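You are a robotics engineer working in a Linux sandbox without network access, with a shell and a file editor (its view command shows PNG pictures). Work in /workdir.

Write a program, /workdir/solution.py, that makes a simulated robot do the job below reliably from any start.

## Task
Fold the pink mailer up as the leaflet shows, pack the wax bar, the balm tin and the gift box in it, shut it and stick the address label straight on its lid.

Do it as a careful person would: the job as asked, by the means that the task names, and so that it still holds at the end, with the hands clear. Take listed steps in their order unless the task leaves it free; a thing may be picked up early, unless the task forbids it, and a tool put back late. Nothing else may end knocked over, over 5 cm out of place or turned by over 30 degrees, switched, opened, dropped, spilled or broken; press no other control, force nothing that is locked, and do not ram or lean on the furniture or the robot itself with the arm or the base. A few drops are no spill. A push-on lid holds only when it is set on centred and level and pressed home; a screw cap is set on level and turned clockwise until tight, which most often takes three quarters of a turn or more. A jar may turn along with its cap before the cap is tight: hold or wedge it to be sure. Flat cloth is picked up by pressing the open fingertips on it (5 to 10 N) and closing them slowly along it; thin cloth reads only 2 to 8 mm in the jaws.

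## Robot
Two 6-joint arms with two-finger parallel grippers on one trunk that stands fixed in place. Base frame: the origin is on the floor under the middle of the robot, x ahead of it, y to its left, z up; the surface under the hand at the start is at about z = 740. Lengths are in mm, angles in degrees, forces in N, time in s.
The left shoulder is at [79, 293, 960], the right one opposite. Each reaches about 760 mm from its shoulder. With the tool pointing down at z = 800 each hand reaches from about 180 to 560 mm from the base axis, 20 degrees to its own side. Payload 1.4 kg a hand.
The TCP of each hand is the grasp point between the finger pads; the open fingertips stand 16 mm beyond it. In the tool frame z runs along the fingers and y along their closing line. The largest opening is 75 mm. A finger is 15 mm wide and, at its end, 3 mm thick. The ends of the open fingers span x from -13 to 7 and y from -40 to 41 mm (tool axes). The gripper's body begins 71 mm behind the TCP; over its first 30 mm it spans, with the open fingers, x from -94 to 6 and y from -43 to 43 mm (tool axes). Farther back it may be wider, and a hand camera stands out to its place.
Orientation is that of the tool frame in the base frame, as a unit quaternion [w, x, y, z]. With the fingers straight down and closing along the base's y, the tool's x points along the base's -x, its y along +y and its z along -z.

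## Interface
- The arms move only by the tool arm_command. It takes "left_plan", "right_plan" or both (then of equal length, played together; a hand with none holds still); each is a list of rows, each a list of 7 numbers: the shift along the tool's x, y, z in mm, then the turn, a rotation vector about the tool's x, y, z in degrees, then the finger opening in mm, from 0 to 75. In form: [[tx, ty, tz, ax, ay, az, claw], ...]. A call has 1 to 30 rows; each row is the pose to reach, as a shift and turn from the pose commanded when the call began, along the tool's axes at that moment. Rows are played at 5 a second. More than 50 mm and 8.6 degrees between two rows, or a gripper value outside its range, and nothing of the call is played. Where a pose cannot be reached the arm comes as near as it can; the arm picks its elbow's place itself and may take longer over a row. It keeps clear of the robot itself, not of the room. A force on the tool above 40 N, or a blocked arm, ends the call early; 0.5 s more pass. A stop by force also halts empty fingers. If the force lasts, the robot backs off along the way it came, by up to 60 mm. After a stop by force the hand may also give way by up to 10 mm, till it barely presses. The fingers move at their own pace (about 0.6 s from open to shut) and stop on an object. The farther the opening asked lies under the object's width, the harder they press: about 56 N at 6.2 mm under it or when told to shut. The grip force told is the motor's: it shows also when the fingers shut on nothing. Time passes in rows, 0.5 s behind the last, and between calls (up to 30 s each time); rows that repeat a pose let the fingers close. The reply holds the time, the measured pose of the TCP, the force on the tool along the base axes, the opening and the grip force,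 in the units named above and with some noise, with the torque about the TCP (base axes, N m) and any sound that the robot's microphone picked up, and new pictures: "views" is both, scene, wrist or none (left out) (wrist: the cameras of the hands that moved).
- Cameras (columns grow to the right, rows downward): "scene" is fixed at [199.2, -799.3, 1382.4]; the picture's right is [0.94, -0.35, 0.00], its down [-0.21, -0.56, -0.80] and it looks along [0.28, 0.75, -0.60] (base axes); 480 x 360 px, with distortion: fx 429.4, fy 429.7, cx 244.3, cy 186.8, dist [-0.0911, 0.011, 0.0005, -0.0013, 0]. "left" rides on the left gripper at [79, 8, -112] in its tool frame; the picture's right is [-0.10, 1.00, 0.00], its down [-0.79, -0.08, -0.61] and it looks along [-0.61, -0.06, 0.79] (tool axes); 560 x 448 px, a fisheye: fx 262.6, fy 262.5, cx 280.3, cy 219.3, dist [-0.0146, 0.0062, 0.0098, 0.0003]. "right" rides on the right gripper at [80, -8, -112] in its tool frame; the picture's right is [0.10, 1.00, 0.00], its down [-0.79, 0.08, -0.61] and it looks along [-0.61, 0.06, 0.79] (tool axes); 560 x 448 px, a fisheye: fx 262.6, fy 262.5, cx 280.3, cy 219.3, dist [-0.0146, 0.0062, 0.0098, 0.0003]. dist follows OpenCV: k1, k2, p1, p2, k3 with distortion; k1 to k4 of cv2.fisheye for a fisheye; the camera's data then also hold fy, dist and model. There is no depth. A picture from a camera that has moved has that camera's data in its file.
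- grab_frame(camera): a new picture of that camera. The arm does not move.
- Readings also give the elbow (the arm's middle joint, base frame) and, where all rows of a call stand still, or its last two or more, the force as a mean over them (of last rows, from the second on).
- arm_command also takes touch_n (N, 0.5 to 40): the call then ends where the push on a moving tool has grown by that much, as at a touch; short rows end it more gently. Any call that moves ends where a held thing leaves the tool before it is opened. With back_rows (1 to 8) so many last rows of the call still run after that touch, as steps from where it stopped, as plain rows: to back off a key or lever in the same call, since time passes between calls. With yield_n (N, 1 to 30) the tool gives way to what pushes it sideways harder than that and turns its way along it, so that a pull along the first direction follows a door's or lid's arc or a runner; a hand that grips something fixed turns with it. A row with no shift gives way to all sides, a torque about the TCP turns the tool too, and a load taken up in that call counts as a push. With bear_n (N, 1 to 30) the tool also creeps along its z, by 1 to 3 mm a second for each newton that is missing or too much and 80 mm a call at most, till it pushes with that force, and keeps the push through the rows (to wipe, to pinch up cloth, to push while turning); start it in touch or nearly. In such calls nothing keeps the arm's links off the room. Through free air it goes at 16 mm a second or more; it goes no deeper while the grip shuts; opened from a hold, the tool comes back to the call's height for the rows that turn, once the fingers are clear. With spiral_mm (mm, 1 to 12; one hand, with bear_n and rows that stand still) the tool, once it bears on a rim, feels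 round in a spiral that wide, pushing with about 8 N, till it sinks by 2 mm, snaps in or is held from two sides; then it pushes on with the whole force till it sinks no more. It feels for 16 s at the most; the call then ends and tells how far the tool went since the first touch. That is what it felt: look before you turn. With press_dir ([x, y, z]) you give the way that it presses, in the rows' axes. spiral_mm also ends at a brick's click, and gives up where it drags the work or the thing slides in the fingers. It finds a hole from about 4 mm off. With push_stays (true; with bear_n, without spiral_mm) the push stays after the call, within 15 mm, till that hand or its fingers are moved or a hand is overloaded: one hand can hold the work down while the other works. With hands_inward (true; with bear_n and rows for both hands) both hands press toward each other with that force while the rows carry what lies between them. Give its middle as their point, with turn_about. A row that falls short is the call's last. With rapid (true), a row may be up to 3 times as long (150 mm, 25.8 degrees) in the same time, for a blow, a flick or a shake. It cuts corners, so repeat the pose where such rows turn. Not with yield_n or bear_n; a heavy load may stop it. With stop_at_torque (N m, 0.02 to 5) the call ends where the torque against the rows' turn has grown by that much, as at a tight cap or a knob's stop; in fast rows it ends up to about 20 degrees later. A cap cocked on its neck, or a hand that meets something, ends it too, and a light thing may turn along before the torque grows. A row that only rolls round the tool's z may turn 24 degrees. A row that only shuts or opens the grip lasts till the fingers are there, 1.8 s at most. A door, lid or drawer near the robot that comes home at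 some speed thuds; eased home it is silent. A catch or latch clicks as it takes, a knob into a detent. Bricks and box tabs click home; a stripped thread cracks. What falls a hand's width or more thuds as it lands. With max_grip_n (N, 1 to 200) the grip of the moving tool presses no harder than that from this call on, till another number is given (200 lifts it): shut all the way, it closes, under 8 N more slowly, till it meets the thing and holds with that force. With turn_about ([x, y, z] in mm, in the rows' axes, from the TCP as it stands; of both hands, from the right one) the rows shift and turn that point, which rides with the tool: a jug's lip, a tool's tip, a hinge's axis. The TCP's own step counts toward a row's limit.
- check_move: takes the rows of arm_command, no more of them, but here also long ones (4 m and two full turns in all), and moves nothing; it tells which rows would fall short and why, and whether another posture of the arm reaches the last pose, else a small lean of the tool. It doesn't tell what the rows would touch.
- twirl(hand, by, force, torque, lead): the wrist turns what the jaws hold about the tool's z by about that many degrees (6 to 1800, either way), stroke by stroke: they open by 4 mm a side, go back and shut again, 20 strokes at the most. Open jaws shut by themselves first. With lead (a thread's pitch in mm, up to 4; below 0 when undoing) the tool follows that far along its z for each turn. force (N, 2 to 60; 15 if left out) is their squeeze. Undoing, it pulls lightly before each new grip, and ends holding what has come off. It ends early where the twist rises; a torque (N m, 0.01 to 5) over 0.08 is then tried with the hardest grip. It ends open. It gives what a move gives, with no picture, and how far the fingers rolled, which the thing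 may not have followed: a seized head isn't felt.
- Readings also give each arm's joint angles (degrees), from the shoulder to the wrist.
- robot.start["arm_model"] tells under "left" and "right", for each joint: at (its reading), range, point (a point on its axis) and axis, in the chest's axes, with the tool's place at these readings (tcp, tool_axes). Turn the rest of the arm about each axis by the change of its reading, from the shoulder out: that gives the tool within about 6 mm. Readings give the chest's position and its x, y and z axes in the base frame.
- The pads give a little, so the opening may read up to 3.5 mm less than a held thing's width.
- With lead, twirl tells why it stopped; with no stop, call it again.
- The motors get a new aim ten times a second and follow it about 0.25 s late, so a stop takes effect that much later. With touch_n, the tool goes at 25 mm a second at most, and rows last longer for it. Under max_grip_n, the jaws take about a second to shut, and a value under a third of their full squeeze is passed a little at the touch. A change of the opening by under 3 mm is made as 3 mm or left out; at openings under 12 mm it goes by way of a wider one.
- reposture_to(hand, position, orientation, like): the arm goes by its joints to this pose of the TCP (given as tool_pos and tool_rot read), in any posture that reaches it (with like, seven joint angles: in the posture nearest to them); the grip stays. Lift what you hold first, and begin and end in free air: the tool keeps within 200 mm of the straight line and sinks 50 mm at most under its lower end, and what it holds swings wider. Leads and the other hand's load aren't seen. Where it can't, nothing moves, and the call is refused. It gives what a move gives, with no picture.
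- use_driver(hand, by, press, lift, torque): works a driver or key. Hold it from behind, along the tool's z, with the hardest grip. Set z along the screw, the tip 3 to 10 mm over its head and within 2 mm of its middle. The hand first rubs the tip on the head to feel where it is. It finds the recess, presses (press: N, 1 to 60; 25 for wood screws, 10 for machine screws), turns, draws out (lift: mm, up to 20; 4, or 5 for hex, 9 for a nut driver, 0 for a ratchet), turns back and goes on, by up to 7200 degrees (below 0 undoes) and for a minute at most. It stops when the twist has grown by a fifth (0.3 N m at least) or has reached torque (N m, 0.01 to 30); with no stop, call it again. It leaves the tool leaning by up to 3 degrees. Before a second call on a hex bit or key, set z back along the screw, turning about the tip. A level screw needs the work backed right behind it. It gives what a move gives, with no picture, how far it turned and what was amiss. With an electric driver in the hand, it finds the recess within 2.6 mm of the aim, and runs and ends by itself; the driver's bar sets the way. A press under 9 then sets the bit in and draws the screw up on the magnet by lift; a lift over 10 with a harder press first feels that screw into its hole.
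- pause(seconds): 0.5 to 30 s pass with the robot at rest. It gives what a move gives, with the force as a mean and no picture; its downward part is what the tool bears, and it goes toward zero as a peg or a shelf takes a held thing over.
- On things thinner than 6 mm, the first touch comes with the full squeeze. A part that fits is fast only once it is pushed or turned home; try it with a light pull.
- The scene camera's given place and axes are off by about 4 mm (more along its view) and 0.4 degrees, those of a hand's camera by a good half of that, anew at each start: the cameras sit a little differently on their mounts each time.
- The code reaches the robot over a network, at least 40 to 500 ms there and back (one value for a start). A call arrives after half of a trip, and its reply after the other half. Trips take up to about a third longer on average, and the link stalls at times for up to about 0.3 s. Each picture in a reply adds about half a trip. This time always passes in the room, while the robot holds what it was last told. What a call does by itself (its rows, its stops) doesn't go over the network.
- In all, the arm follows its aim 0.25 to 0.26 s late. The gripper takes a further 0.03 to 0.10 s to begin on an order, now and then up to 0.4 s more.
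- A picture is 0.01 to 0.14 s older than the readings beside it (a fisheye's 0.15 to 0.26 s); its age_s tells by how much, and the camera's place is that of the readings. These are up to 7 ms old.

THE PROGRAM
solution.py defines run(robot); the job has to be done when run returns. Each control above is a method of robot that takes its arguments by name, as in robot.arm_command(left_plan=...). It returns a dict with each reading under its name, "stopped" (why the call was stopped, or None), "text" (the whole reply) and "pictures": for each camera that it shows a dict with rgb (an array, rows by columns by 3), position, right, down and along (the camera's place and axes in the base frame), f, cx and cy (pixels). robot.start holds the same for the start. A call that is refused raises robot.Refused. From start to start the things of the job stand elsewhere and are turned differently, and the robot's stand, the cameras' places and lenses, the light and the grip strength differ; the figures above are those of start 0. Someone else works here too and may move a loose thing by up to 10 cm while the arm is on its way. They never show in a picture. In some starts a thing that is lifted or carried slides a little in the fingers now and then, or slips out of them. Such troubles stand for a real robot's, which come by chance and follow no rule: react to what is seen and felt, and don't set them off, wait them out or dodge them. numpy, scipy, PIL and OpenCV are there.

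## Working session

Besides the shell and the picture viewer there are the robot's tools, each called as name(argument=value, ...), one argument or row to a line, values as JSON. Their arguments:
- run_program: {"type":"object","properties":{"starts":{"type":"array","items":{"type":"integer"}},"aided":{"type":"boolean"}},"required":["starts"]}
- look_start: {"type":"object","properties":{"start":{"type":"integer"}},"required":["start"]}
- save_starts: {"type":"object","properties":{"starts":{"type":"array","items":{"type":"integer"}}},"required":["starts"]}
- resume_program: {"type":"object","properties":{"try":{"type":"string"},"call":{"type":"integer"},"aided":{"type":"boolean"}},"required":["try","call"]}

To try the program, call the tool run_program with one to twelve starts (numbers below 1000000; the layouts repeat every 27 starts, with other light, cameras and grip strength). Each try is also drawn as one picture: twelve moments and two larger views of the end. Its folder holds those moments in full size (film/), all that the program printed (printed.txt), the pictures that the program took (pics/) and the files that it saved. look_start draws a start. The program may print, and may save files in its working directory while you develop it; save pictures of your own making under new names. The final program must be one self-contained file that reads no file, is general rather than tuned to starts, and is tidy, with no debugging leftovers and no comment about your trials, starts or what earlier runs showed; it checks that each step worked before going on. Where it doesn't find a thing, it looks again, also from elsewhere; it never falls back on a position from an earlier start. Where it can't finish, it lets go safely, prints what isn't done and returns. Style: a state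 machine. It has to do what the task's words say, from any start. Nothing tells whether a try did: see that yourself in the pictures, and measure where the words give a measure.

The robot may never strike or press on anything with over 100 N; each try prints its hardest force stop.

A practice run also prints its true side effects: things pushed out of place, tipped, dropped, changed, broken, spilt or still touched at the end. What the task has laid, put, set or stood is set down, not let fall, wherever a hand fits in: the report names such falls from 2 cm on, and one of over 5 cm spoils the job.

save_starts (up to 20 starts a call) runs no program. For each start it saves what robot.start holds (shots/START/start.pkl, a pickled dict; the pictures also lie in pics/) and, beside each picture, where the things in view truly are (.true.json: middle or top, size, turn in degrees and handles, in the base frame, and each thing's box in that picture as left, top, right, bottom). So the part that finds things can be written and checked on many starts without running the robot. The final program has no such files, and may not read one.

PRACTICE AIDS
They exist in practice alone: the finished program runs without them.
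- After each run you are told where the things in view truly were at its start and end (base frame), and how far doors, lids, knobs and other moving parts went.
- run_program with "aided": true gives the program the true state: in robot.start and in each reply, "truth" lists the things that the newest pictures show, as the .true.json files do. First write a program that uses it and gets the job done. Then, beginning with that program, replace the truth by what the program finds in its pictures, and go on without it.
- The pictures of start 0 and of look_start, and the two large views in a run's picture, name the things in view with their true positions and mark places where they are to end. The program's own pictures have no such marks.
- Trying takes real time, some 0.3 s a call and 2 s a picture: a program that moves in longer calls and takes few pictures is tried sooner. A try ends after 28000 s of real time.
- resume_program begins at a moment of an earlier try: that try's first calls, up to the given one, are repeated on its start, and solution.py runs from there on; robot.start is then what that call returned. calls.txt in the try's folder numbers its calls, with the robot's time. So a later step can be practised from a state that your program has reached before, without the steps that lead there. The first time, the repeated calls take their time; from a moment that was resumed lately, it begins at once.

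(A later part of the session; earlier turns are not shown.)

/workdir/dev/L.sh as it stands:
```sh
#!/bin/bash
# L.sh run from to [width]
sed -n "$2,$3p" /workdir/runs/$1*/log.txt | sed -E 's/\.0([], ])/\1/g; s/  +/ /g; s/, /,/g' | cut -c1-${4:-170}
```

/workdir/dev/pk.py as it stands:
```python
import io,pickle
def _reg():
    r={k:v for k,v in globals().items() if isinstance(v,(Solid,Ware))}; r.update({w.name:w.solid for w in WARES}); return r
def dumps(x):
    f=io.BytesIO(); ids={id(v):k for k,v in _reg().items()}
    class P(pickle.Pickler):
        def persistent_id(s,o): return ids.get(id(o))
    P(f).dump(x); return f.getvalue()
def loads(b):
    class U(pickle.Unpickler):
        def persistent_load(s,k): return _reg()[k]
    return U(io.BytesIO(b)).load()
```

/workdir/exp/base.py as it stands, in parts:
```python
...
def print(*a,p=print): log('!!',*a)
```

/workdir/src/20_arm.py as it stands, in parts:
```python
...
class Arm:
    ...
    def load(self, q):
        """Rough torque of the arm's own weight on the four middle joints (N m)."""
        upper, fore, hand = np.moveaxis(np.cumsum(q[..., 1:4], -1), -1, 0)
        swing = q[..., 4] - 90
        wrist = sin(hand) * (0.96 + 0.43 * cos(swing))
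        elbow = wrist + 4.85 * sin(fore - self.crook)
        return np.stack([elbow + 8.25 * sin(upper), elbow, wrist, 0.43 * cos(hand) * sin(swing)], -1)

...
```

```bash
cd /workdir && for r in 062 063 064 065; do echo "# $r"; dev/L.sh $r 1 22 110; done; cat dev/lib.py | head -30; python3 - <<'E'
import json,glob
f=sorted(glob.glob('/workdir/shots/0/pics/*scene*.true.json'))[0]
d=json.load(open(f)); d=d if isinstance(d,list) else d.get('things',d)
for t in d:
    if 'inner' in t['name'] or t['name']=='pink mailer': print(t)
E
```

```text
# 062
202 wide front=86.7 back=77.5 LO=88.7 LT=52 LI=96.6 (40,73,27) (-31,72,76) (1,2,2) 38.8
203 8 front=86.7 back=77.5 LO=88.7 LT=51.9 LI=96.8 (40,70,28) (-31,70,76) (4,0,9) 38.4
204 12 front=86.6 back=77.5 LO=88.7 LT=52 LI=96.7 (40,69,27) (-32,69,76) (4,0,12) 38.4
205 16 front=86.6 back=77.5 LO=88.7 LT=52.4 LI=96.6 (39,69,26) (-32,70,75) (1,-2,17) 38.4
206 20 front=86.5 back=77.5 LO=88.7 LT=52.8 LI=96.2 (38,69,25) (-33,70,74) (1,-3,21) 38.1
207 24 front=86.4 back=77.6 LO=88.7 LT=54.2 LI=95.4 (38,70,22) (-33,71,71) (0,-3,24) 38.1
208 28 front=86.4 back=77.7 LO=88.7 LT=55.5 LI=94.5 (37,69,20) (-34,70,69) (3,-2,26) 38.1
209 32 front=86.3 back=77.9 LO=88.5 LT=56.5 LI=91.7 (38,68,20) (-33,70,70) (4,-6,28) 40.6
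210 off front=86.2 back=77.7 LO=89.1 LT=52.6 LI=97.3 (33,75,27) (-37,75,77) (-1,0,1) 37.2
== mark pre 210 t 541.2
211 25 front=86.1 back=78 LO=89.4 LT=49.2 LI=110.6 (35,80,27) (-36,80,77) (-1,0,4) 25.7
212 15 front=86 back=78.5 LO=90.1 LT=46.6 LI=122.1 (35,84,27) (-35,85,76) (-2,0,4) 16.7
213 10.5 front=86 back=79.4 LO=90.3 LT=48.3 LI=123.3 (36,85,26) (-35,87,76) (-1,0,2) 13.9
214 8 front=86 back=79.9 LO=90.4 LT=49.9 LI=123.9 (36,84,26) (-35,86,76) (-2,-2,11) 12.4
215 14 front=86 back=80.2 LO=90.4 LT=52 LI=122.8 (36,83,25) (-35,85,75) (-1,-2,18) 11.8
216 20 front=86 back=80.5 LO=90.4 LT=54 LI=121.8 (34,84,24) (-36,86,74) (-2,-3,24) 11.2
218 tight front=86 back=80.8 LO=90.4 LT=57 LI=122.4 (36,88,26) (-35,89,76) (-1,-2,-1) 8.4
219 loose front=86 back=80.9 LO=90.3 LT=56.2 LI=119.8 (36,87,26) (-34,88,76) (-1,-1,1) 13.3
221 tight front=86 back=81.4 LO=90.3 LT=62.4 LI=117.3 (36,85,25) (-34,87,75) (-2,1,17) 8.4
222 loose front=85.9 back=81.5 LO=89.9 LT=62.4 LI=113.1 (36,84,25) (-34,86,75) (-1,0,14) 12.7
224 tight front=85.9 back=81.8 LO=90.2 LT=64.7 LI=115.1 (36,84,24) (-35,86,74) (-1,1,19) 8.4
225 loose front=85.9 back=81.8 LO=89.8 LT=64.4 LI=111.3 (36,83,24) (-35,85,74) (-1,-2,18) 12.4
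# 063
203 took front=86 back=78.3 LO=88.6 LT=56 LI=93.2 (39,74,26) (-32,74,76) (-1,1,2) 38.4
211 10 front=83.6 back=80.9 LO=88.3 LT=59 LI=91.9 (42,72,29) (-30,71,77) (0,2,2) 38.4
212 8 front=85.4 back=79.9 LO=88.4 LT=58.5 LI=91.8 (42,69,29) (-30,69,76) (4,-1,10) 38.1
213 12 front=85.4 back=79.8 LO=88.4 LT=58.8 LI=91.5 (41,69,28) (-31,69,76) (4,-3,12) 38.1
214 16 front=85.4 back=79.6 LO=88.5 LT=61 LI=89.5 (40,70,26) (-32,70,74) (3,-3,16) 38.1
215 20 front=86 back=79.4 LO=88.5 LT=63.9 LI=87.3 (41,71,25) (-31,71,73) (3,-2,19) 37.5
216 24 front=86.6 back=79.3 LO=88.4 LT=64 LI=84.7 (40,68,24) (-32,69,72) (4,-3,23) 40.3
217 28 front=86.6 back=79.2 LO=88.4 LT=64.2 LI=84.4 (38,67,21) (-33,68,69) (4,-4,25) 40.3
218 32 front=86.6 back=79.2 LO=88.4 LT=64.4 LI=84.4 (38,66,20) (-33,68,69) (6,-4,29) 40.3
219 off front=86.6 back=79 LO=88.5 LT=58.1 LI=90 (34,74,27) (-37,75,76) (-1,1,0) 40.6
== mark pre 219 t 553.5
 ! 220 stopped in row 5 (left hand): the held thing left the tool; the commanded pose is now the measured one
223 25 front=87.1 back=78.8 LO=89.3 LT=52.4 LI=109.2 (36,81,26) (-35,81,76) (0,-2,4) 24.8
224 15 front=87.1 back=79.1 LO=89.6 LT=52.3 LI=115.2 (36,84,26) (-34,85,76) (-2,-1,3) 18.3
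225 10.5 front=87.1 back=79.4 LO=90.2 LT=50 LI=121.9 (36,85,27) (-34,87,76) (1,-2,5) 13.9
226 8 front=86.6 back=79.7 LO=90.4 LT=49.5 LI=123.8 (37,84,27) (-34,86,76) (-1,0,12) 12.7
227 14 front=86.6 back=79.9 LO=90.4 LT=50.6 LI=123.6 (36,84,26) (-34,85,76) (0,-1,17) 12.1
228 20 front=86.6 back=80 LO=90.4 LT=51.9 LI=123.2 (35,84,24) (-36,86,74) (-1,-1,24) 11.8
 ! 229 stopped in row 3 (left hand): the held thing left the tool; the commanded pose is now the measured one
233 tight front=86.6 back=80.3 LO=90.5 LT=56.2 LI=123.1 (37,89,26) (-34,90,76) (-1,-1,2) 8.4
234 loose front=86.6 back=80.2 LO=90.4 LT=54.1 LI=121.7 (37,88,27) (-34,89,76) (-1,0,0) 11.5
236 tight front=86.6 back=80.4 LO=90.5 LT=56.3 LI=123.1 (38,87,26) (-33,88,76) (-2,2,14) 8.4
# 064
201 wide front=91.1 back=86.3 LO=90.2 LT=57.4 LI=91.4 (39,73,26) (-32,73,75) (-1,2,2) 38.1
[201] [409,-14,741] -2 0 front=91 back=86 LFE=90 LO=90 LT=57 LI=91 RFE=89 RBE=89 RO=16 | l (39,73,26) (5,-2,6)
202 10 front=91.1 back=86.4 LO=89.1 LT=60.1 LI=87.3 (40,69,27) (-32,70,75) (2,0,12) 41.2
203 15 front=91.1 back=86.4 LO=88.3 LT=70.1 LI=78 (38,69,24) (-33,70,73) (3,0,16) 41.2
204 20 front=91.1 back=86.4 LO=88.1 LT=79.5 LI=72.3 (37,71,22) (-34,72,71) (2,-2,21) 37.8
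205 25 front=91.1 back=86.4 LO=88.3 LT=85.9 LI=63.7 (37,69,20) (-34,70,70) (4,-4,23) 40.0
206 30 front=91.1 back=86.4 LO=88.3 LT=86.7 LI=63 (37,69,17) (-34,70,67) (5,-6,24) 40.0
207 off front=91.1 back=86.4 LO=88.4 LT=82.9 LI=68.7 (33,76,22) (-37,76,73) (0,1,0) 40.6
== mark pre 207 t 536.0
208 12 front=91.1 back=86.4 LO=90 LT=70.3 LI=104.1 (33,85,23) (-37,86,74) (0,0,4) 13.6
210 tight front=91.1 back=86.4 LO=90 LT=69.5 LI=110.6 (33,88,23) (-36,90,74) (0,0,5) 8.4
211 loose front=91.1 back=86.4 LO=89.9 LT=69.3 LI=109.3 (33,87,24) (-37,89,75) (0,0,1) 12.4
213 tight front=91.1 back=86.4 LO=90 LT=69.7 LI=110.4 (34,86,23) (-36,88,74) (-4,-1,16) 8.4
214 loose front=91.1 back=86.4 LO=89.8 LT=69.5 LI=109.2 (34,84,23) (-36,87,74) (-2,-1,15) 12.4
216 tight front=91.1 back=86.4 LO=90.3 LT=70.5 LI=109.6 (33,85,23) (-36,87,74) (-4,0,20) 8.7
217 loose front=91.1 back=86.4 LO=89.8 LT=69.6 LI=108.9 (34,84,22) (-36,86,73) (-2,-2,22) 12.4
219 tight front=91.1 back=86.3 LO=90.3 LT=68.4 LI=111.6 (30,86,18) (-39,88,69) (-2,1,26) 8.7
220 loose front=91.1 back=86.3 LO=89.8 LT=69.6 LI=109 (30,84,18) (-39,87,69) (-3,0,27) 12.4
222 tight front=91.1 back=86.2 LO=90.3 LT=68.3 LI=111.7 (30,85,17) (-39,87,69) (-3,1,28) 8.7
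223 loose front=91.1 back=86.2 LO=89.8 LT=69.6 LI=108.9 (30,83,16) (-39,86,68) (-2,0,30) 12.4
== mark end 223 t 557.7
real 129.53 cpu 2.35 pics 0
# 065
210 light LO=90 LT=69.2 LI=110.9 (33,88,23) (-37,90,74) (1,0,4) 8.4
211 10 LO=90 LT=69.2 LI=110.9 (34,86,23) (-36,87,74) (0,0,16) 8.4
212 18 LO=90 LT=69.3 LI=110.8 (31,85,21) (-38,87,72) (-1,-1,24) 8.4
213 26 LO=90 LT=69.4 LI=110.7 (30,85,16) (-39,87,68) (-1,-2,28) 8.4
214 32 LO=90 LT=69.5 LI=110.6 (30,83,17) (-39,86,69) (-1,-2,30) 8.4
216 10.4 LO=89.9 LT=69.2 LI=109.4 (33,88,25) (-37,89,76) (-1,0,1) 10.5
217 10 LO=89.9 LT=69.3 LI=109.3 (33,85,23) (-37,87,74) (-1,2,15) 10.5
218 18 LO=89.9 LT=69.4 LI=109.3 (32,84,22) (-37,86,73) (-3,1,24) 10.5
219 26 LO=89.9 LT=69.4 LI=109.2 (29,84,17) (-40,86,68) (0,-1,28) 10.8
220 32 LO=89.9 LT=69.5 LI=109.2 (30,83,17) (-40,85,69) (0,-1,32) 10.5
221 lean LO=89.9 LT=69.3 LI=109.4 (31,88,25) (-38,86,76) (-1,0,0) 13.9
222 10 LO=89.9 LT=69.3 LI=109.3 (31,86,23) (-39,84,74) (0,1,14) 14.3
223 18 LO=89.9 LT=69.4 LI=109.3 (31,85,22) (-39,83,73) (-3,1,24) 14.6
224 26 LO=89.9 LT=69.4 LI=109.2 (28,87,17) (-41,84,68) (-1,0,28) 14.6
225 32 LO=89.9 LT=69.5 LI=109.2 (28,85,17) (-41,83,68) (2,0,33) 14.6
== mark end 225 t 561.5
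real 92.21 cpu 2.31 pics 0
import glob,pickle,sys,os
os.environ.update(OMP_NUM_THREADS='1',OPENBLAS_NUM_THREADS='1')
exec(''.join(open(f).read() for f in sorted(glob.glob('/workdir/src/*.py'))))
exec(open('/workdir/dev/pk.py').read())
np.set_printoptions(precision=1,suppress=True,linewidth=200)
log=print
def load_state(b):
    st=loads(b); arms=[Arm.__new__(Arm),Arm.__new__(Arm)]
    for a,d in zip(arms,st.pop('_arms')): a.__dict__.update(d)
    st['arms']=arms; return st
def pics(run): return pickle.load(open(glob.glob(f'/workdir/runs/{run}*/pics.pkl')[0],'rb'))
def view_of(p):
    st=load_state(p['state']); v=View(p['pic'])
    if p['cam']!='scene':
        a=st['arms'][p['cam']=='right']; v.pose=v.reckoned=a.tool@a.true_mount; v.arm=a; v.opening=a.width; v.q=a.q; v.slack=a.slack
    return v,st
def draw_solids(im,v,solids,col,s=1):
    for n,(so,at) in solids.items():
        p=apply(at,so.points); k=apply(inverse(v.pose),p)[:,2]>5
        if k.sum()<3: continue
        h=cv2.convexHull(((v.project(p[k])+.5)*s-.5).astype(np.float32)); cv2.polylines(im,[np.round(h).astype(np.int32)],True,col,1,cv2.LINE_AA)
def bright(v,s=1,g=.6): return cv2.resize((255*(v.rgb/255)**g).astype(np.uint8),None,fx=s,fy=s,interpolation=cv2.INTER_CUBIC)
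def save(ims,cols=3,f='/workdir/v/a.png'):
    h=max(i.shape[0] for i in ims); w=max(i.shape[1] for i in ims); W=np.zeros((h*-(-len(ims)//cols),w*min(cols,len(ims)),3),np.uint8)
    for k,i in enumerate(ims): W[h*(k//cols):h*(k//cols)+i.shape[0],w*(k%cols):w*(k%cols)+i.shape[1]]=i
    cv2.imwrite(f,W[...,::-1])
def why(j,arm,stops):
    an=dict(j.angles); op=arm.opening; o=j.other(arm); out=[]
    for i,s in enumerate(stops):
        an.update(s.angles); op=op if s.opening is None else s.opening; S=arm_solids(arm,s.tool,op); M=mailer_solids(j.box,an); F={k:S.pop(k) for k in list(S) if k[:3] in('tip','fin')}
{'name': 'pink mailer', 'centre': [362.0, -96.0, 741.0], 'size': [186.0, 113.0, 3.0], 'yaw': -73.0, 'tilt': 0, 'foot_top_z': [740.0, 743.0], 'box': [161, 194, 250, 259]}
{'name': 'pink mailer left inner wall', 'centre': [303.0, 92.0, 741.0], 'handles': [[295.0, 115.0, 741.0]], 'moves': 'turns', 'axis': [0.95, 0.3, 0.0], 'pivot': [312.0, 61.0, 741.0], 'now': 0.0, 'shut_open': [90.0, 0.0], 'box': [137, 169, 186, 197]}
```

```bash
cd /workdir && cat src/70_pack.py src/45_plan.py; grep -n "def inspect" -A42 src/50_job.py
```

```text
# ---------------------------------------------------------------- packing

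class Packer(Folder):

    def lean_lid(self, arm, peak=-55):
        """Bend the upright lid back, out of the wrist's way."""
        def stop(angle, effort):
            attitude = hand_pose((0, 0, 0), -arm.side * 25, 55)
            point, _, onward = self.on_panel("lid", angle, 85, arm.side * 45)
            return Stop(pose(point + (CARD + 4) * onward, self.box[:3, :3]) @ attitude, 0, -effort * onward, {"lid": angle})

        self.reach(arm, stop(18, 0).tool, 0)
        self.move(arm, stop(2, 0), *[stop(angle, 3) for angle in steps(0, peak, 12)], stride=10)
        self.note('bent')
        self.call("pause", seconds=3)
        self.move(arm, *[stop(angle, 0) for angle in steps(peak, 0, 15)], stride=12)
        self.angles["lid"] = -springs_back_to(-peak)
        self.note('leaning')

    def pick(self, arm, ware):
        hold = hand_pose((-ware.short, 0, 4 + 7 * sin(ware.pitch)), 0, ware.pitch)

        def way(spare, angle):
            tool = self.wares[ware] @ turn(Z, angle) @ hold
            return [Stop(shift(z=rise) @ tool, ware.size[1] + spare) for rise in (90, 35, 0)]

        self.things.pop("tray", None)
        del self.things[ware.name]
        yaw = heading(self.wares[ware])
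        angles = sorted(range(0, 360, ware.symmetry), key=lambda angle: abs(wrap(yaw + angle + arm.side * 20)))
        spare, angle = self.roomiest(arm, way, (21, 10), angles)
        above, hover, grasp = way(spare, angle)
        self.reach(arm, above.tool, above.opening)
        self.move(arm, hover)
        if not self.locate([self.sight(arm)], ware):
            raise Trouble(f"the {ware.name} has gone")
        angle += ware.symmetry * round(wrap(yaw - heading(self.wares[ware])) / ware.symmetry)
        if np.abs(difference(grasp.tool, way(spare, angle)[2].tool)).max() > 20:
            raise Trouble(f"the {ware.name} has been moved")
        self.move(arm, *way(spare, angle)[1:], stride=8)
        self.grip(arm, 0, max_grip_n=20)
        self.note('gripped')
        if abs(arm.width - ware.size[1] + 1) > 4:
            raise Trouble(f"the fingers missed the {ware.name}")
        arm.held = {ware.name: (self.things.pop(ware.name)[0], inverse(hold))}
        self.move(arm, shift(z=90) @ arm.goal, stride=12)

    def check_load(self, arm, ware):
        """Make sure that the ware is still between the fingers, and see how far it has slid."""
        if arm.width < ware.size[1] - 10:
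            raise Slipped(f"the {ware.name} has slipped out")
        held = arm.held[ware.name][1]
        at, share = fit_outline([self.sight(arm)], ware.colour, ware.coloured, arm.tool @ held, (5, 1, 2, 0, 4, 0))
        self.located(ware, at, difference(arm.tool @ held, at), share)
        if share > 0.3:
            arm.held[ware.name] = ware.solid, held @ pose(difference(arm.tool @ held, at)[:3] * (1, 0, 1))

    def put(self, arm, ware):
        def tool(rise, aside=0.0):
            place = on_table(3, ware.place + aside * np.sign(ware.place), ware.yaw, CARD + rise)
            return self.box @ place @ inverse(arm.held[ware.name][1])

        self.reach(arm, tool(90, 4))
        self.track()
        self.check_load(arm, ware)
        self.move(arm, tool(80, 4), tool(30, 4), stride=12)
        self.note('over')
        self.move(arm, tool(4, 4), stride=5)
        self.move(arm, tool(3), Stop(tool(0), push=-2 * Z), stride=3)
        self.note('down')
        self.wares[ware] = arm.tool @ arm.held.pop(ware.name)[1]
        self.grip(arm, ware.size[1] + 4)
        self.move(arm, shift(z=20) @ arm.goal, shift(z=85) @ arm.goal, stride=8)

    def count_contents(self, arm):
        """Look into the mailer, and note which wares lie in it clear of the lid's flaps."""
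        self.reach(arm, self.hand((0, -arm.side * 35, 125), -arm.side * 90, 18), 75)
        sights, self.packed = [self.sight(arm)], set()
        for ware in WARES:
            if self.locate(sights, ware):
                x, y, _ = apply(inverse(self.box) @ self.wares[ware], ware.coloured).T
                if x.min() > -46 and x.max() < 60 and np.abs(y).max() < 81:
                    self.packed.add(ware)
                    del self.things[ware.name]


class Careful(Hands):
    """Chooses among ways by how clear they keep of the room, the mailer and the other arm."""

    AMPLE = 12.0

    def __init__(self, robot):
        super().__init__(robot)
        self.box = None         # the mailer's frame
        self.angles = {}        # its folds
        self.things = {}        # placed solids of what else is on the table

    def other(self, arm):
        return self.left if arm is self.right else self.right

    def leeway(self, arm, stops, beat=-np.inf):
        """The least room (mm) at any of the stops; the search ends once it is down to `beat`."""
        other, least = self.other(arm), self.AMPLE
        for margin in arm.margin([stop.tool for stop in stops]):
            least = min(least, 3 * (margin - 3))
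        partner = arm_solids(other, other.goal, other.opening)
        opening, angles = arm.opening, dict(self.angles)
        for stop in stops:
            if least <= beat:
                break
            opening = opening if stop.opening is None else stop.opening
            angles.update(stop.angles)
            solids, boards = arm_solids(arm, stop.tool, opening), mailer_solids(self.box, angles)
            fingers = {name: solids.pop(name) for name in list(solids) if name.startswith(("tip", "finger"))}
            standing = {name: board for name, board in boards.items()
                        if name not in stop.angles and apply(board[1], board[0].middle)[2] > TABLE_Z + 5}
            least = gap({**solids, **fingers}, {**partner, **PLATFORM}, least + 8)[0] - 8
            least = gap(solids, {**boards, **TABLE, **self.things}, least)[0]
            least = gap(fingers, {**standing, **self.things}, least - 6)[0] + 6
        return least

    def roomiest(self, arm, way, *choices, least=-5.0):
        """The choices, preferred ones first, for which way(*choice) leaves the most room."""
        best, most = None, -np.inf
        for choice in itertools.product(*choices):
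            room = self.leeway(arm, way(*choice), most + 1)
            if room > most + 1:
                best, most = choice, room
        if most < least:
            raise NoRoom(f"there is no room for the {arm.name} hand")
        return best

    def reach(self, arm, tool, opening=None):
        """Bring a free hand to a pose, by a detour where the direct way is tight."""
        opening = arm.opening if opening is None else opening

        def corners(rise, back, out):
            aside = shift(-back, arm.side * out, rise)
            return [self.reachable(arm, aside @ end) for end in (arm.goal, tool) if rise or back or out] + [tool]

        def way(*detour):
            qs = [arm.wanted, *arm.motor_angles(np.array(corners(*detour)))]
            return [Stop(arm.true_pose(a + (b - a) * part), opening) for a, b in zip(qs, qs[1:])
                    for part in steps(0, 1, 1 / (np.abs((b - a) / [4, 5, 6, 8, 10, 15]).max() + 1e-6))]

        least = min(self.leeway(arm, [Stop(arm.goal, opening)]), 0) - 5
        for corner in corners(*self.roomiest(arm, way, (0, 60, 130), (0, 60), (0, 80), least=least)):
            self.swing({arm: corner}, {arm: opening})

    def reachable(self, arm, tool, about=TIP, margin=8.0):
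        """The pose, with the fingers swung away from the shoulder as far as the reach asks."""
        point = apply(tool, about)
        axis = unit(np.cross(point - arm.base, Z))
        options = np.array([turn(axis, angle, point) @ tool for angle in range(0, 60, 2)])
        return options[np.argmax(np.minimum(arm.margin(options), margin) - 0.3 * np.arange(len(options)))]

85:    def inspect(self, *arms, unsure=()):
86-        """Take free hands to where they overlook the mailer, and see how it stands."""
87-        for _ in range(2):
88-            before = self.box
89-            for arm in arms:
90-                if np.abs(difference(arm.goal, self.lookout(arm))).max() > 15:
91-                    self.reach(arm, self.lookout(arm), 75)
92-            self.track(unsure)
93-            if np.abs(difference(before, self.box)).max() < 25:
94-                return
95-
96-    def survey(self, arm, *places):
97-        """Sights of the table round the places, one after the other."""
98-        for x, y in places:
99-            tool = hand_pose((np.clip(x - 40, 280, 480), np.clip(y, -480, 480), TABLE_Z + 190), 0, 10)
100-            with suppress(NoRoom):
101-                self.reach(arm, self.reachable(arm, tool), 75)
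102-                yield self.sight(arm)
103-
104-    def beside_mailer(self, side):
105-        return [self.box[:2, 3] + (x, side * y) for x, y in ((70, 340), (-50, 300), (160, 380), (40, 470), (-60, 170), (120, 190))]
106-
107-    def locate(self, sights, ware):
108-        """Note where a ware lies, if the sights show it."""
109-        at, match = find_ware(sights, ware)
110-        if match < 0.45:
111-            return False
112-        at, share = fit_outline(sights, ware.colour, ware.coloured, at @ shift(z=-ware.size[2]),
113-                                (20, 20, 0.5, 0, 0, 0 if ware.round else 15))
114-        self.located(ware, at, match, share)
115-        if share < 0.4:
116-            return False
117-        self.wares[ware], self.things[ware.name] = at, (ware.solid, at)
118-        return True
119-
120-    def find_wares(self, wares, *likely):
121-        for sight in self.survey(self.left, *likely, *self.beside_mailer(1)):
122-            wares = [ware for ware in wares if not self.locate([sight], ware)]
123-            if not wares:
124-                return
125-        raise Trouble(f"the {wares[0].name} is not to be seen")
126-
127-    def locate_label(self, sight, near):
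```

```bash
cd /workdir && cat src/80_close.py; sed -n 40,84p src/50_job.py
```

```text
# ---------------------------------------------------------------- shutting the lid

class Closer(Packer):

    def riding(self, name, upright, reference, **angles):
        """Carry a hand's pose along with a panel, from the reference folds to others."""
        before = panel_poses(pose(), {"back": 90, **reference})[name]
        return panel_poses(self.box, {**self.angles, **angles})[name] @ inverse(before) @ upright

    def crease_tuck(self, arm, peak=85):
        """Take the tuck flap between the fingers and turn it forward."""
        def stop(slant, angle, askew=0.0, opening=None):
            upright = hand_pose((HALF_DEPTH, arm.side * 35, 205), -arm.side * 90, slant)
            upright = turn(-Y, askew, (HALF_DEPTH, 0, 222)) @ upright
            return Stop(self.riding("tuck", upright, {}, tuck=angle), opening, angles={"tuck": angle})

        def way(slant):
            first = stop(slant, 0, 42, 46)
            return [Stop(first.tool @ shift(z=-45), 46), first, stop(slant, 0, 42, 24), stop(slant, 20, 24, 14),
                    stop(slant, 42, 4, 5), *[stop(slant, angle, 0, 0) for angle in steps(42, peak, 15)]]

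        slant, = self.roomiest(arm, way, (30, 40, 20, 50))
        stops = way(slant)
        self.reach(arm, stops[0].tool, 46)
        self.move(arm, *stops[1:3], stride=10)
        self.note('astride')
        self.move(arm, *stops[3:], stride=4, twist=4, max_grip_n=45)
        self.call("pause", seconds=3)
        self.note('turned')
        rest = springs_back_to(peak)
        self.move(arm, stop(slant, rest + 5, 0, 0))
        self.angles["tuck"] = rest
        self.let_go(arm, 40, 55)
        self.note('tuck')

    def on_wing(self, arm, lid, wing, pitch, askew=0.0, opening=None, down=0.0):
        """The stop of a hand that holds its wing by the faces, at a pitch against the lid."""
        name = arm.name + " wing"
        upright = hand_pose((HALF_DEPTH - 38, arm.side * LID_HALF_WIDTH, 138), 0, pitch)
        upright = turn(arm.side * Z, askew, (HALF_DEPTH - 50, arm.side * LID_HALF_WIDTH, 0)) @ upright
        angles = {"lid": lid, name: wing}
        return Stop(self.riding(name, upright, {name: 90}, **angles), opening, -down * Z, angles)

    def fold_wings(self):
        """Turn both wings in, and lower the lid by them until they stand between the side walls."""
        def both(*rows, **options):
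            self.together({arm: [self.on_wing(arm, *row) for row in rows] for arm in self.arms}, **options)

        lid = self.angles["lid"]
        for arm in self.arms:
            self.reach(arm, self.on_wing(arm, lid, 0, 56, 40).tool @ shift(z=-40), 44)
        both((lid, 0, 56, 40, 44), (lid, 0, 56, 40, 20), stride=10)
        self.note('astride')
        both((lid, 18, 56, 22, 12), (lid, 36, 56, 6, 5), *[(lid, wing, 56, 0, 0) for wing in (50, 65, 80, 91)],
             stride=4, twist=4, max_grip_n=18)
        self.note('turned')
        both(*[(angle, 92, 56, 0, 0, 3) for angle in steps(lid, 2, 10)], twist=3)
        self.note('raised')
        self.call("pause", seconds=3)
        both((-8, 92, 56, 0, 0), *[(-10, wing, 56, 0, 0) for wing in (75, 58)], stride=6, twist=4)
        self.angles.update({"lid": -10, "left wing": 55, "right wing": 55})
        self.together({arm: [Stop(arm.goal, 24)] * 3 + [arm.goal @ shift(z=-45)] for arm in self.arms})

    def lid_force(self, point, lid, lid_effort, tuck_effort):
        """The force at a point on the tuck flap that bends the creases of both lid and tuck."""
        levers = [np.cross(self.along(0, -1, 0), point - self.on_panel("lid", lid, radius, 0)[0]) for radius in (0, LID_DEPTH)]
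        return np.linalg.pinv(levers) @ [lid_effort, tuck_effort] * CREASE_TORQUE * 2 * LID_HALF_WIDTH

    def on_corner(self, arm, lid, tuck, wing, lid_effort=0.0, wing_effort=0.0):
        """The stop of a hand with one fingertip on the tuck flap and the other on its wing."""
        name = arm.name + " wing"
        axes = self.box[:3, :3] @ (turn(-Y, lid) @ hand_pose((0, 0, 0), 0, 20 - 0.5 * lid, -arm.side * 45))[:3, :3]
        top, _, down = self.on_panel("tuck", tuck, 20, arm.side * 50, lid=lid)
        flank, _, inward = self.on_panel(name, wing, 0, 0, lid=lid)
        top, flank = [point - 6 * abs(axes[:, 0] @ way) * way for point, way in ((top, down), (flank, inward))]
        opening = min((flank - top) @ inward / (arm.side * axes[:, 1] @ inward), 74)
        _, up, onward = self.on_panel("lid", lid, 0, 0)
        push = 0.9 * lid_effort * onward + wing_effort * (4 * inward - np.interp(lid, (10, 45), (2.5, 0)) * up)
        return Stop(pose(top, axes) @ shift(0, arm.side * opening / 2, -TIP[2]), opening, push,
                    {"lid": lid, "tuck": tuck, name: wing})

    def lower_lid(self):
        """Press both wings in, and bring the lid forward until they are between the side walls."""
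        def ways(*rows):
            return {arm: [self.on_corner(arm, *row) for row in rows] for arm in self.arms}

        lid, tuck = self.angles["lid"], self.angles["tuck"]
        for arm, (first,) in ways((lid, tuck, 48)).items():
            self.reach(arm, first.tool @ shift(z=-50), first.opening)
        self.together(ways((lid, tuck, 48)), stride=10)
        self.note('touch')
        self.steer(ways((lid + 3, tuck + 5, 75, 0.3, 0.6), (lid + 6, tuck + 8, 100, 0.5, 1),
                        *[(angle, tuck + 8, 100, 1, 1) for angle in steps(lid + 6, 54, 12)]))
        self.together(ways((56, tuck + 8, 75, 1.2)), stride=3)
        self.call("pause", seconds=4)
        self.note('relaxed')
        self.together(ways((44, tuck, 60)), stride=4)
        self.angles.update({"lid": 45, "left wing": 88, "right wing": 88})
        self.together({arm: [arm.goal @ shift(z=-50)] for arm in self.arms})

    def bear_on_wall(self, arm):
        """Hold the mailer down with both fingertips on top of a side wall."""
        tool = self.hand((-10, arm.side * 90.5, WALL + CARD), -arm.side * 90, 55, 0, HEEL)
        self.reach(arm, pose(self.along(0, arm.side * 15, 30)) @ tool, 60)
        self.move(arm, shift(z=8) @ tool, Stop(tool, angles={arm.name + " top": 90, arm.name + " wing": 90}), stride=6)
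        self.press(arm, self.along(0, -arm.side, -16))
        arm.holding = "floor"

    def on_ridge(self, arm, lid, tuck, lean, lid_effort, tuck_effort, astride=False):
        """The stop of a hand with one fingertip on the tuck flap and the other on the lid, or else wide open."""
        axes = self.box[:3, :3] @ (turn(-Y, lean) @ hand_pose((0, 0, 0), -arm.side * 90, 38))[:3, :3]
        front = self.on_panel("tuck", tuck, 43, arm.side * 10, lid=lid)[0]
        back, _, inward = self.on_panel("lid", lid, 0, 0)
        opening = min((back - front) @ inward / (arm.side * axes[:, 1] @ inward), 74) if astride else 74
        return Stop(pose(front, axes) @ pose(arm.side * opening / 2 * Y - HEEL), opening,
                    self.lid_force(front, lid, lid_effort, tuck_effort), {"lid": lid, "tuck": tuck})

    def tuck_in(self, arm):
        """Push the tuck flap under the lid, and lower it behind the front wall."""
        lid, tuck = self.angles["lid"], self.angles["tuck"]
        first = self.on_ridge(arm, lid, tuck, 5, 0, 0)
        self.reach(arm, shift(z=25) @ first.tool, first.opening)
        self.move(arm, first, stride=8)
        self.note('touch')
        self.steer({arm: [self.on_ridge(arm, np.interp(angle, (tuck, 120), (lid, 48)), angle, angle / 6, 0.6,
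                                        np.interp(angle, (tuck, 90, 120), (0.3, 1.0, 1.2)))
                          for angle in steps(tuck, 120, 10)]
                    + [self.on_ridge(arm, angle, 121, 20, 1, 1.0, True) for angle in (50, 54, 58, 62, 66, 66)]},
                   max_grip_n=20)
        self.angles.update(lid=66, tuck=104)
        self.move(arm, self.on_ridge(arm, 67, 98, 20, 0, 0, True), stride=3)
        self.note('eased')
        self.move(arm, Stop(shift(z=25) @ arm.goal, 74), shift(z=60) @ arm.goal, stride=6)

    def press_lid(self, arm):
        attitude = hand_pose((0, 0, 0), -arm.side * 60, 30, 0, HEEL)
        stops = [self.pushing("lid", angle, 88, arm.side * 20, attitude, 0, 0, effort)
                 for angle, effort in ((self.angles["lid"] - 8, 0), (76, 1), (83, 1.5), (90, 2))]
        self.reach(arm, shift(z=20) @ stops[0].tool, 0)
        self.move(arm, *stops, stride=4)
        self.press(arm, -8 * Z)
        self.call("pause", seconds=4)
        self.angles.update(lid=90, tuck=89)
        self.unpin(arm, rise=60)

    def calibrate(self):
        """Learn where the hands truly are, from how their cameras see the blank."""
        views = {arm: [] for arm in self.arms}
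        for arm, other in (self.arms, self.arms[::-1]):
            inward = max(arm.side * self.box[1, 3] - 50, 0)
            for i, (x, y, z, yaw, pitch, lean) in enumerate(CALIBRATION_POSES):
                tool = hand_pose(self.box[:3, 3] + (x, arm.side * (y - inward), z), arm.side * yaw, pitch, arm.side * lean)
                aside = hand_pose((330, other.side * 400, 930), other.side * 10, 10)
                self.swing({arm: self.reachable(arm, tool), other: aside}, {arm: 0 if i % 3 == 2 else 75})
                views[arm].append(self.look(arm))
            self.move(arm, shift(z=70) @ arm.goal)
        self.swing({arm: self.lookout(arm) for arm in self.arms})
        mounts, fits = {}, []
        for arm, seen in views.items():
            seen.append(self.look(arm))
            fits += [(view, *fit) for view in seen if (fit := camera_over_blank(view, self.box))]
            arm.mount = arm.mount @ nudge(np.mean([difference(arm.mount, view.told_mount) for view in seen], 0))
            mounts[arm] = mount_from_fingers(arm, seen)
        self.box, misfit = calibrate_arms(self.arms, fits, mounts, self.box)
        places = [Tracker([self.sight(arm)], self.box, {}, PANELS).fit(()).box for arm in self.arms]
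        log('calibrated', len(fits), misfit, self.box[:3, 3], heading(self.box), difference(*places))
        if len(fits) < 14 or misfit > 1.8 or np.abs(difference(*places)).max() > 8:
            for arm in self.arms:
                arm.errors = Arm.ERROR_MEAN
            raise Trouble("the pictures of the blank do not agree")

    def sight(self, viewer):
        """A new picture from a hand's camera, with all that may hide something in it."""
        solids = [at for arm in self.arms for name, at in arm_solids(arm, arm.tool, arm.width).items()
                  if arm is not viewer or name not in ("camera", "wrist", "wrist motor", *arm.held)]
        return Sight(self.look(viewer), solids)

    def track(self, unsure=()):
        """See where the mailer stands and how it is folded; the unsure folds may be at any angle."""
        sights = [self.sight(arm) for arm in self.arms if np.linalg.norm((arm.tool - self.box)[:2, 3]) < 260]
        for sight in sights:
            sight.disregard([(CONTENTS, self.box)] * bool(self.packed)
                            + [(solid, arm.tool @ at) for arm in self.arms for solid, at in arm.held.values()])
        fit = Tracker(sights, self.box, self.angles, self.locked).fit(unsure)
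        self.tracked(fit)
        if fit.share() < 0.75:
            raise Trouble("the mailer does not look as it should")
        self.box, self.angles, self.touched = fit.box, fit.angles, set()
```

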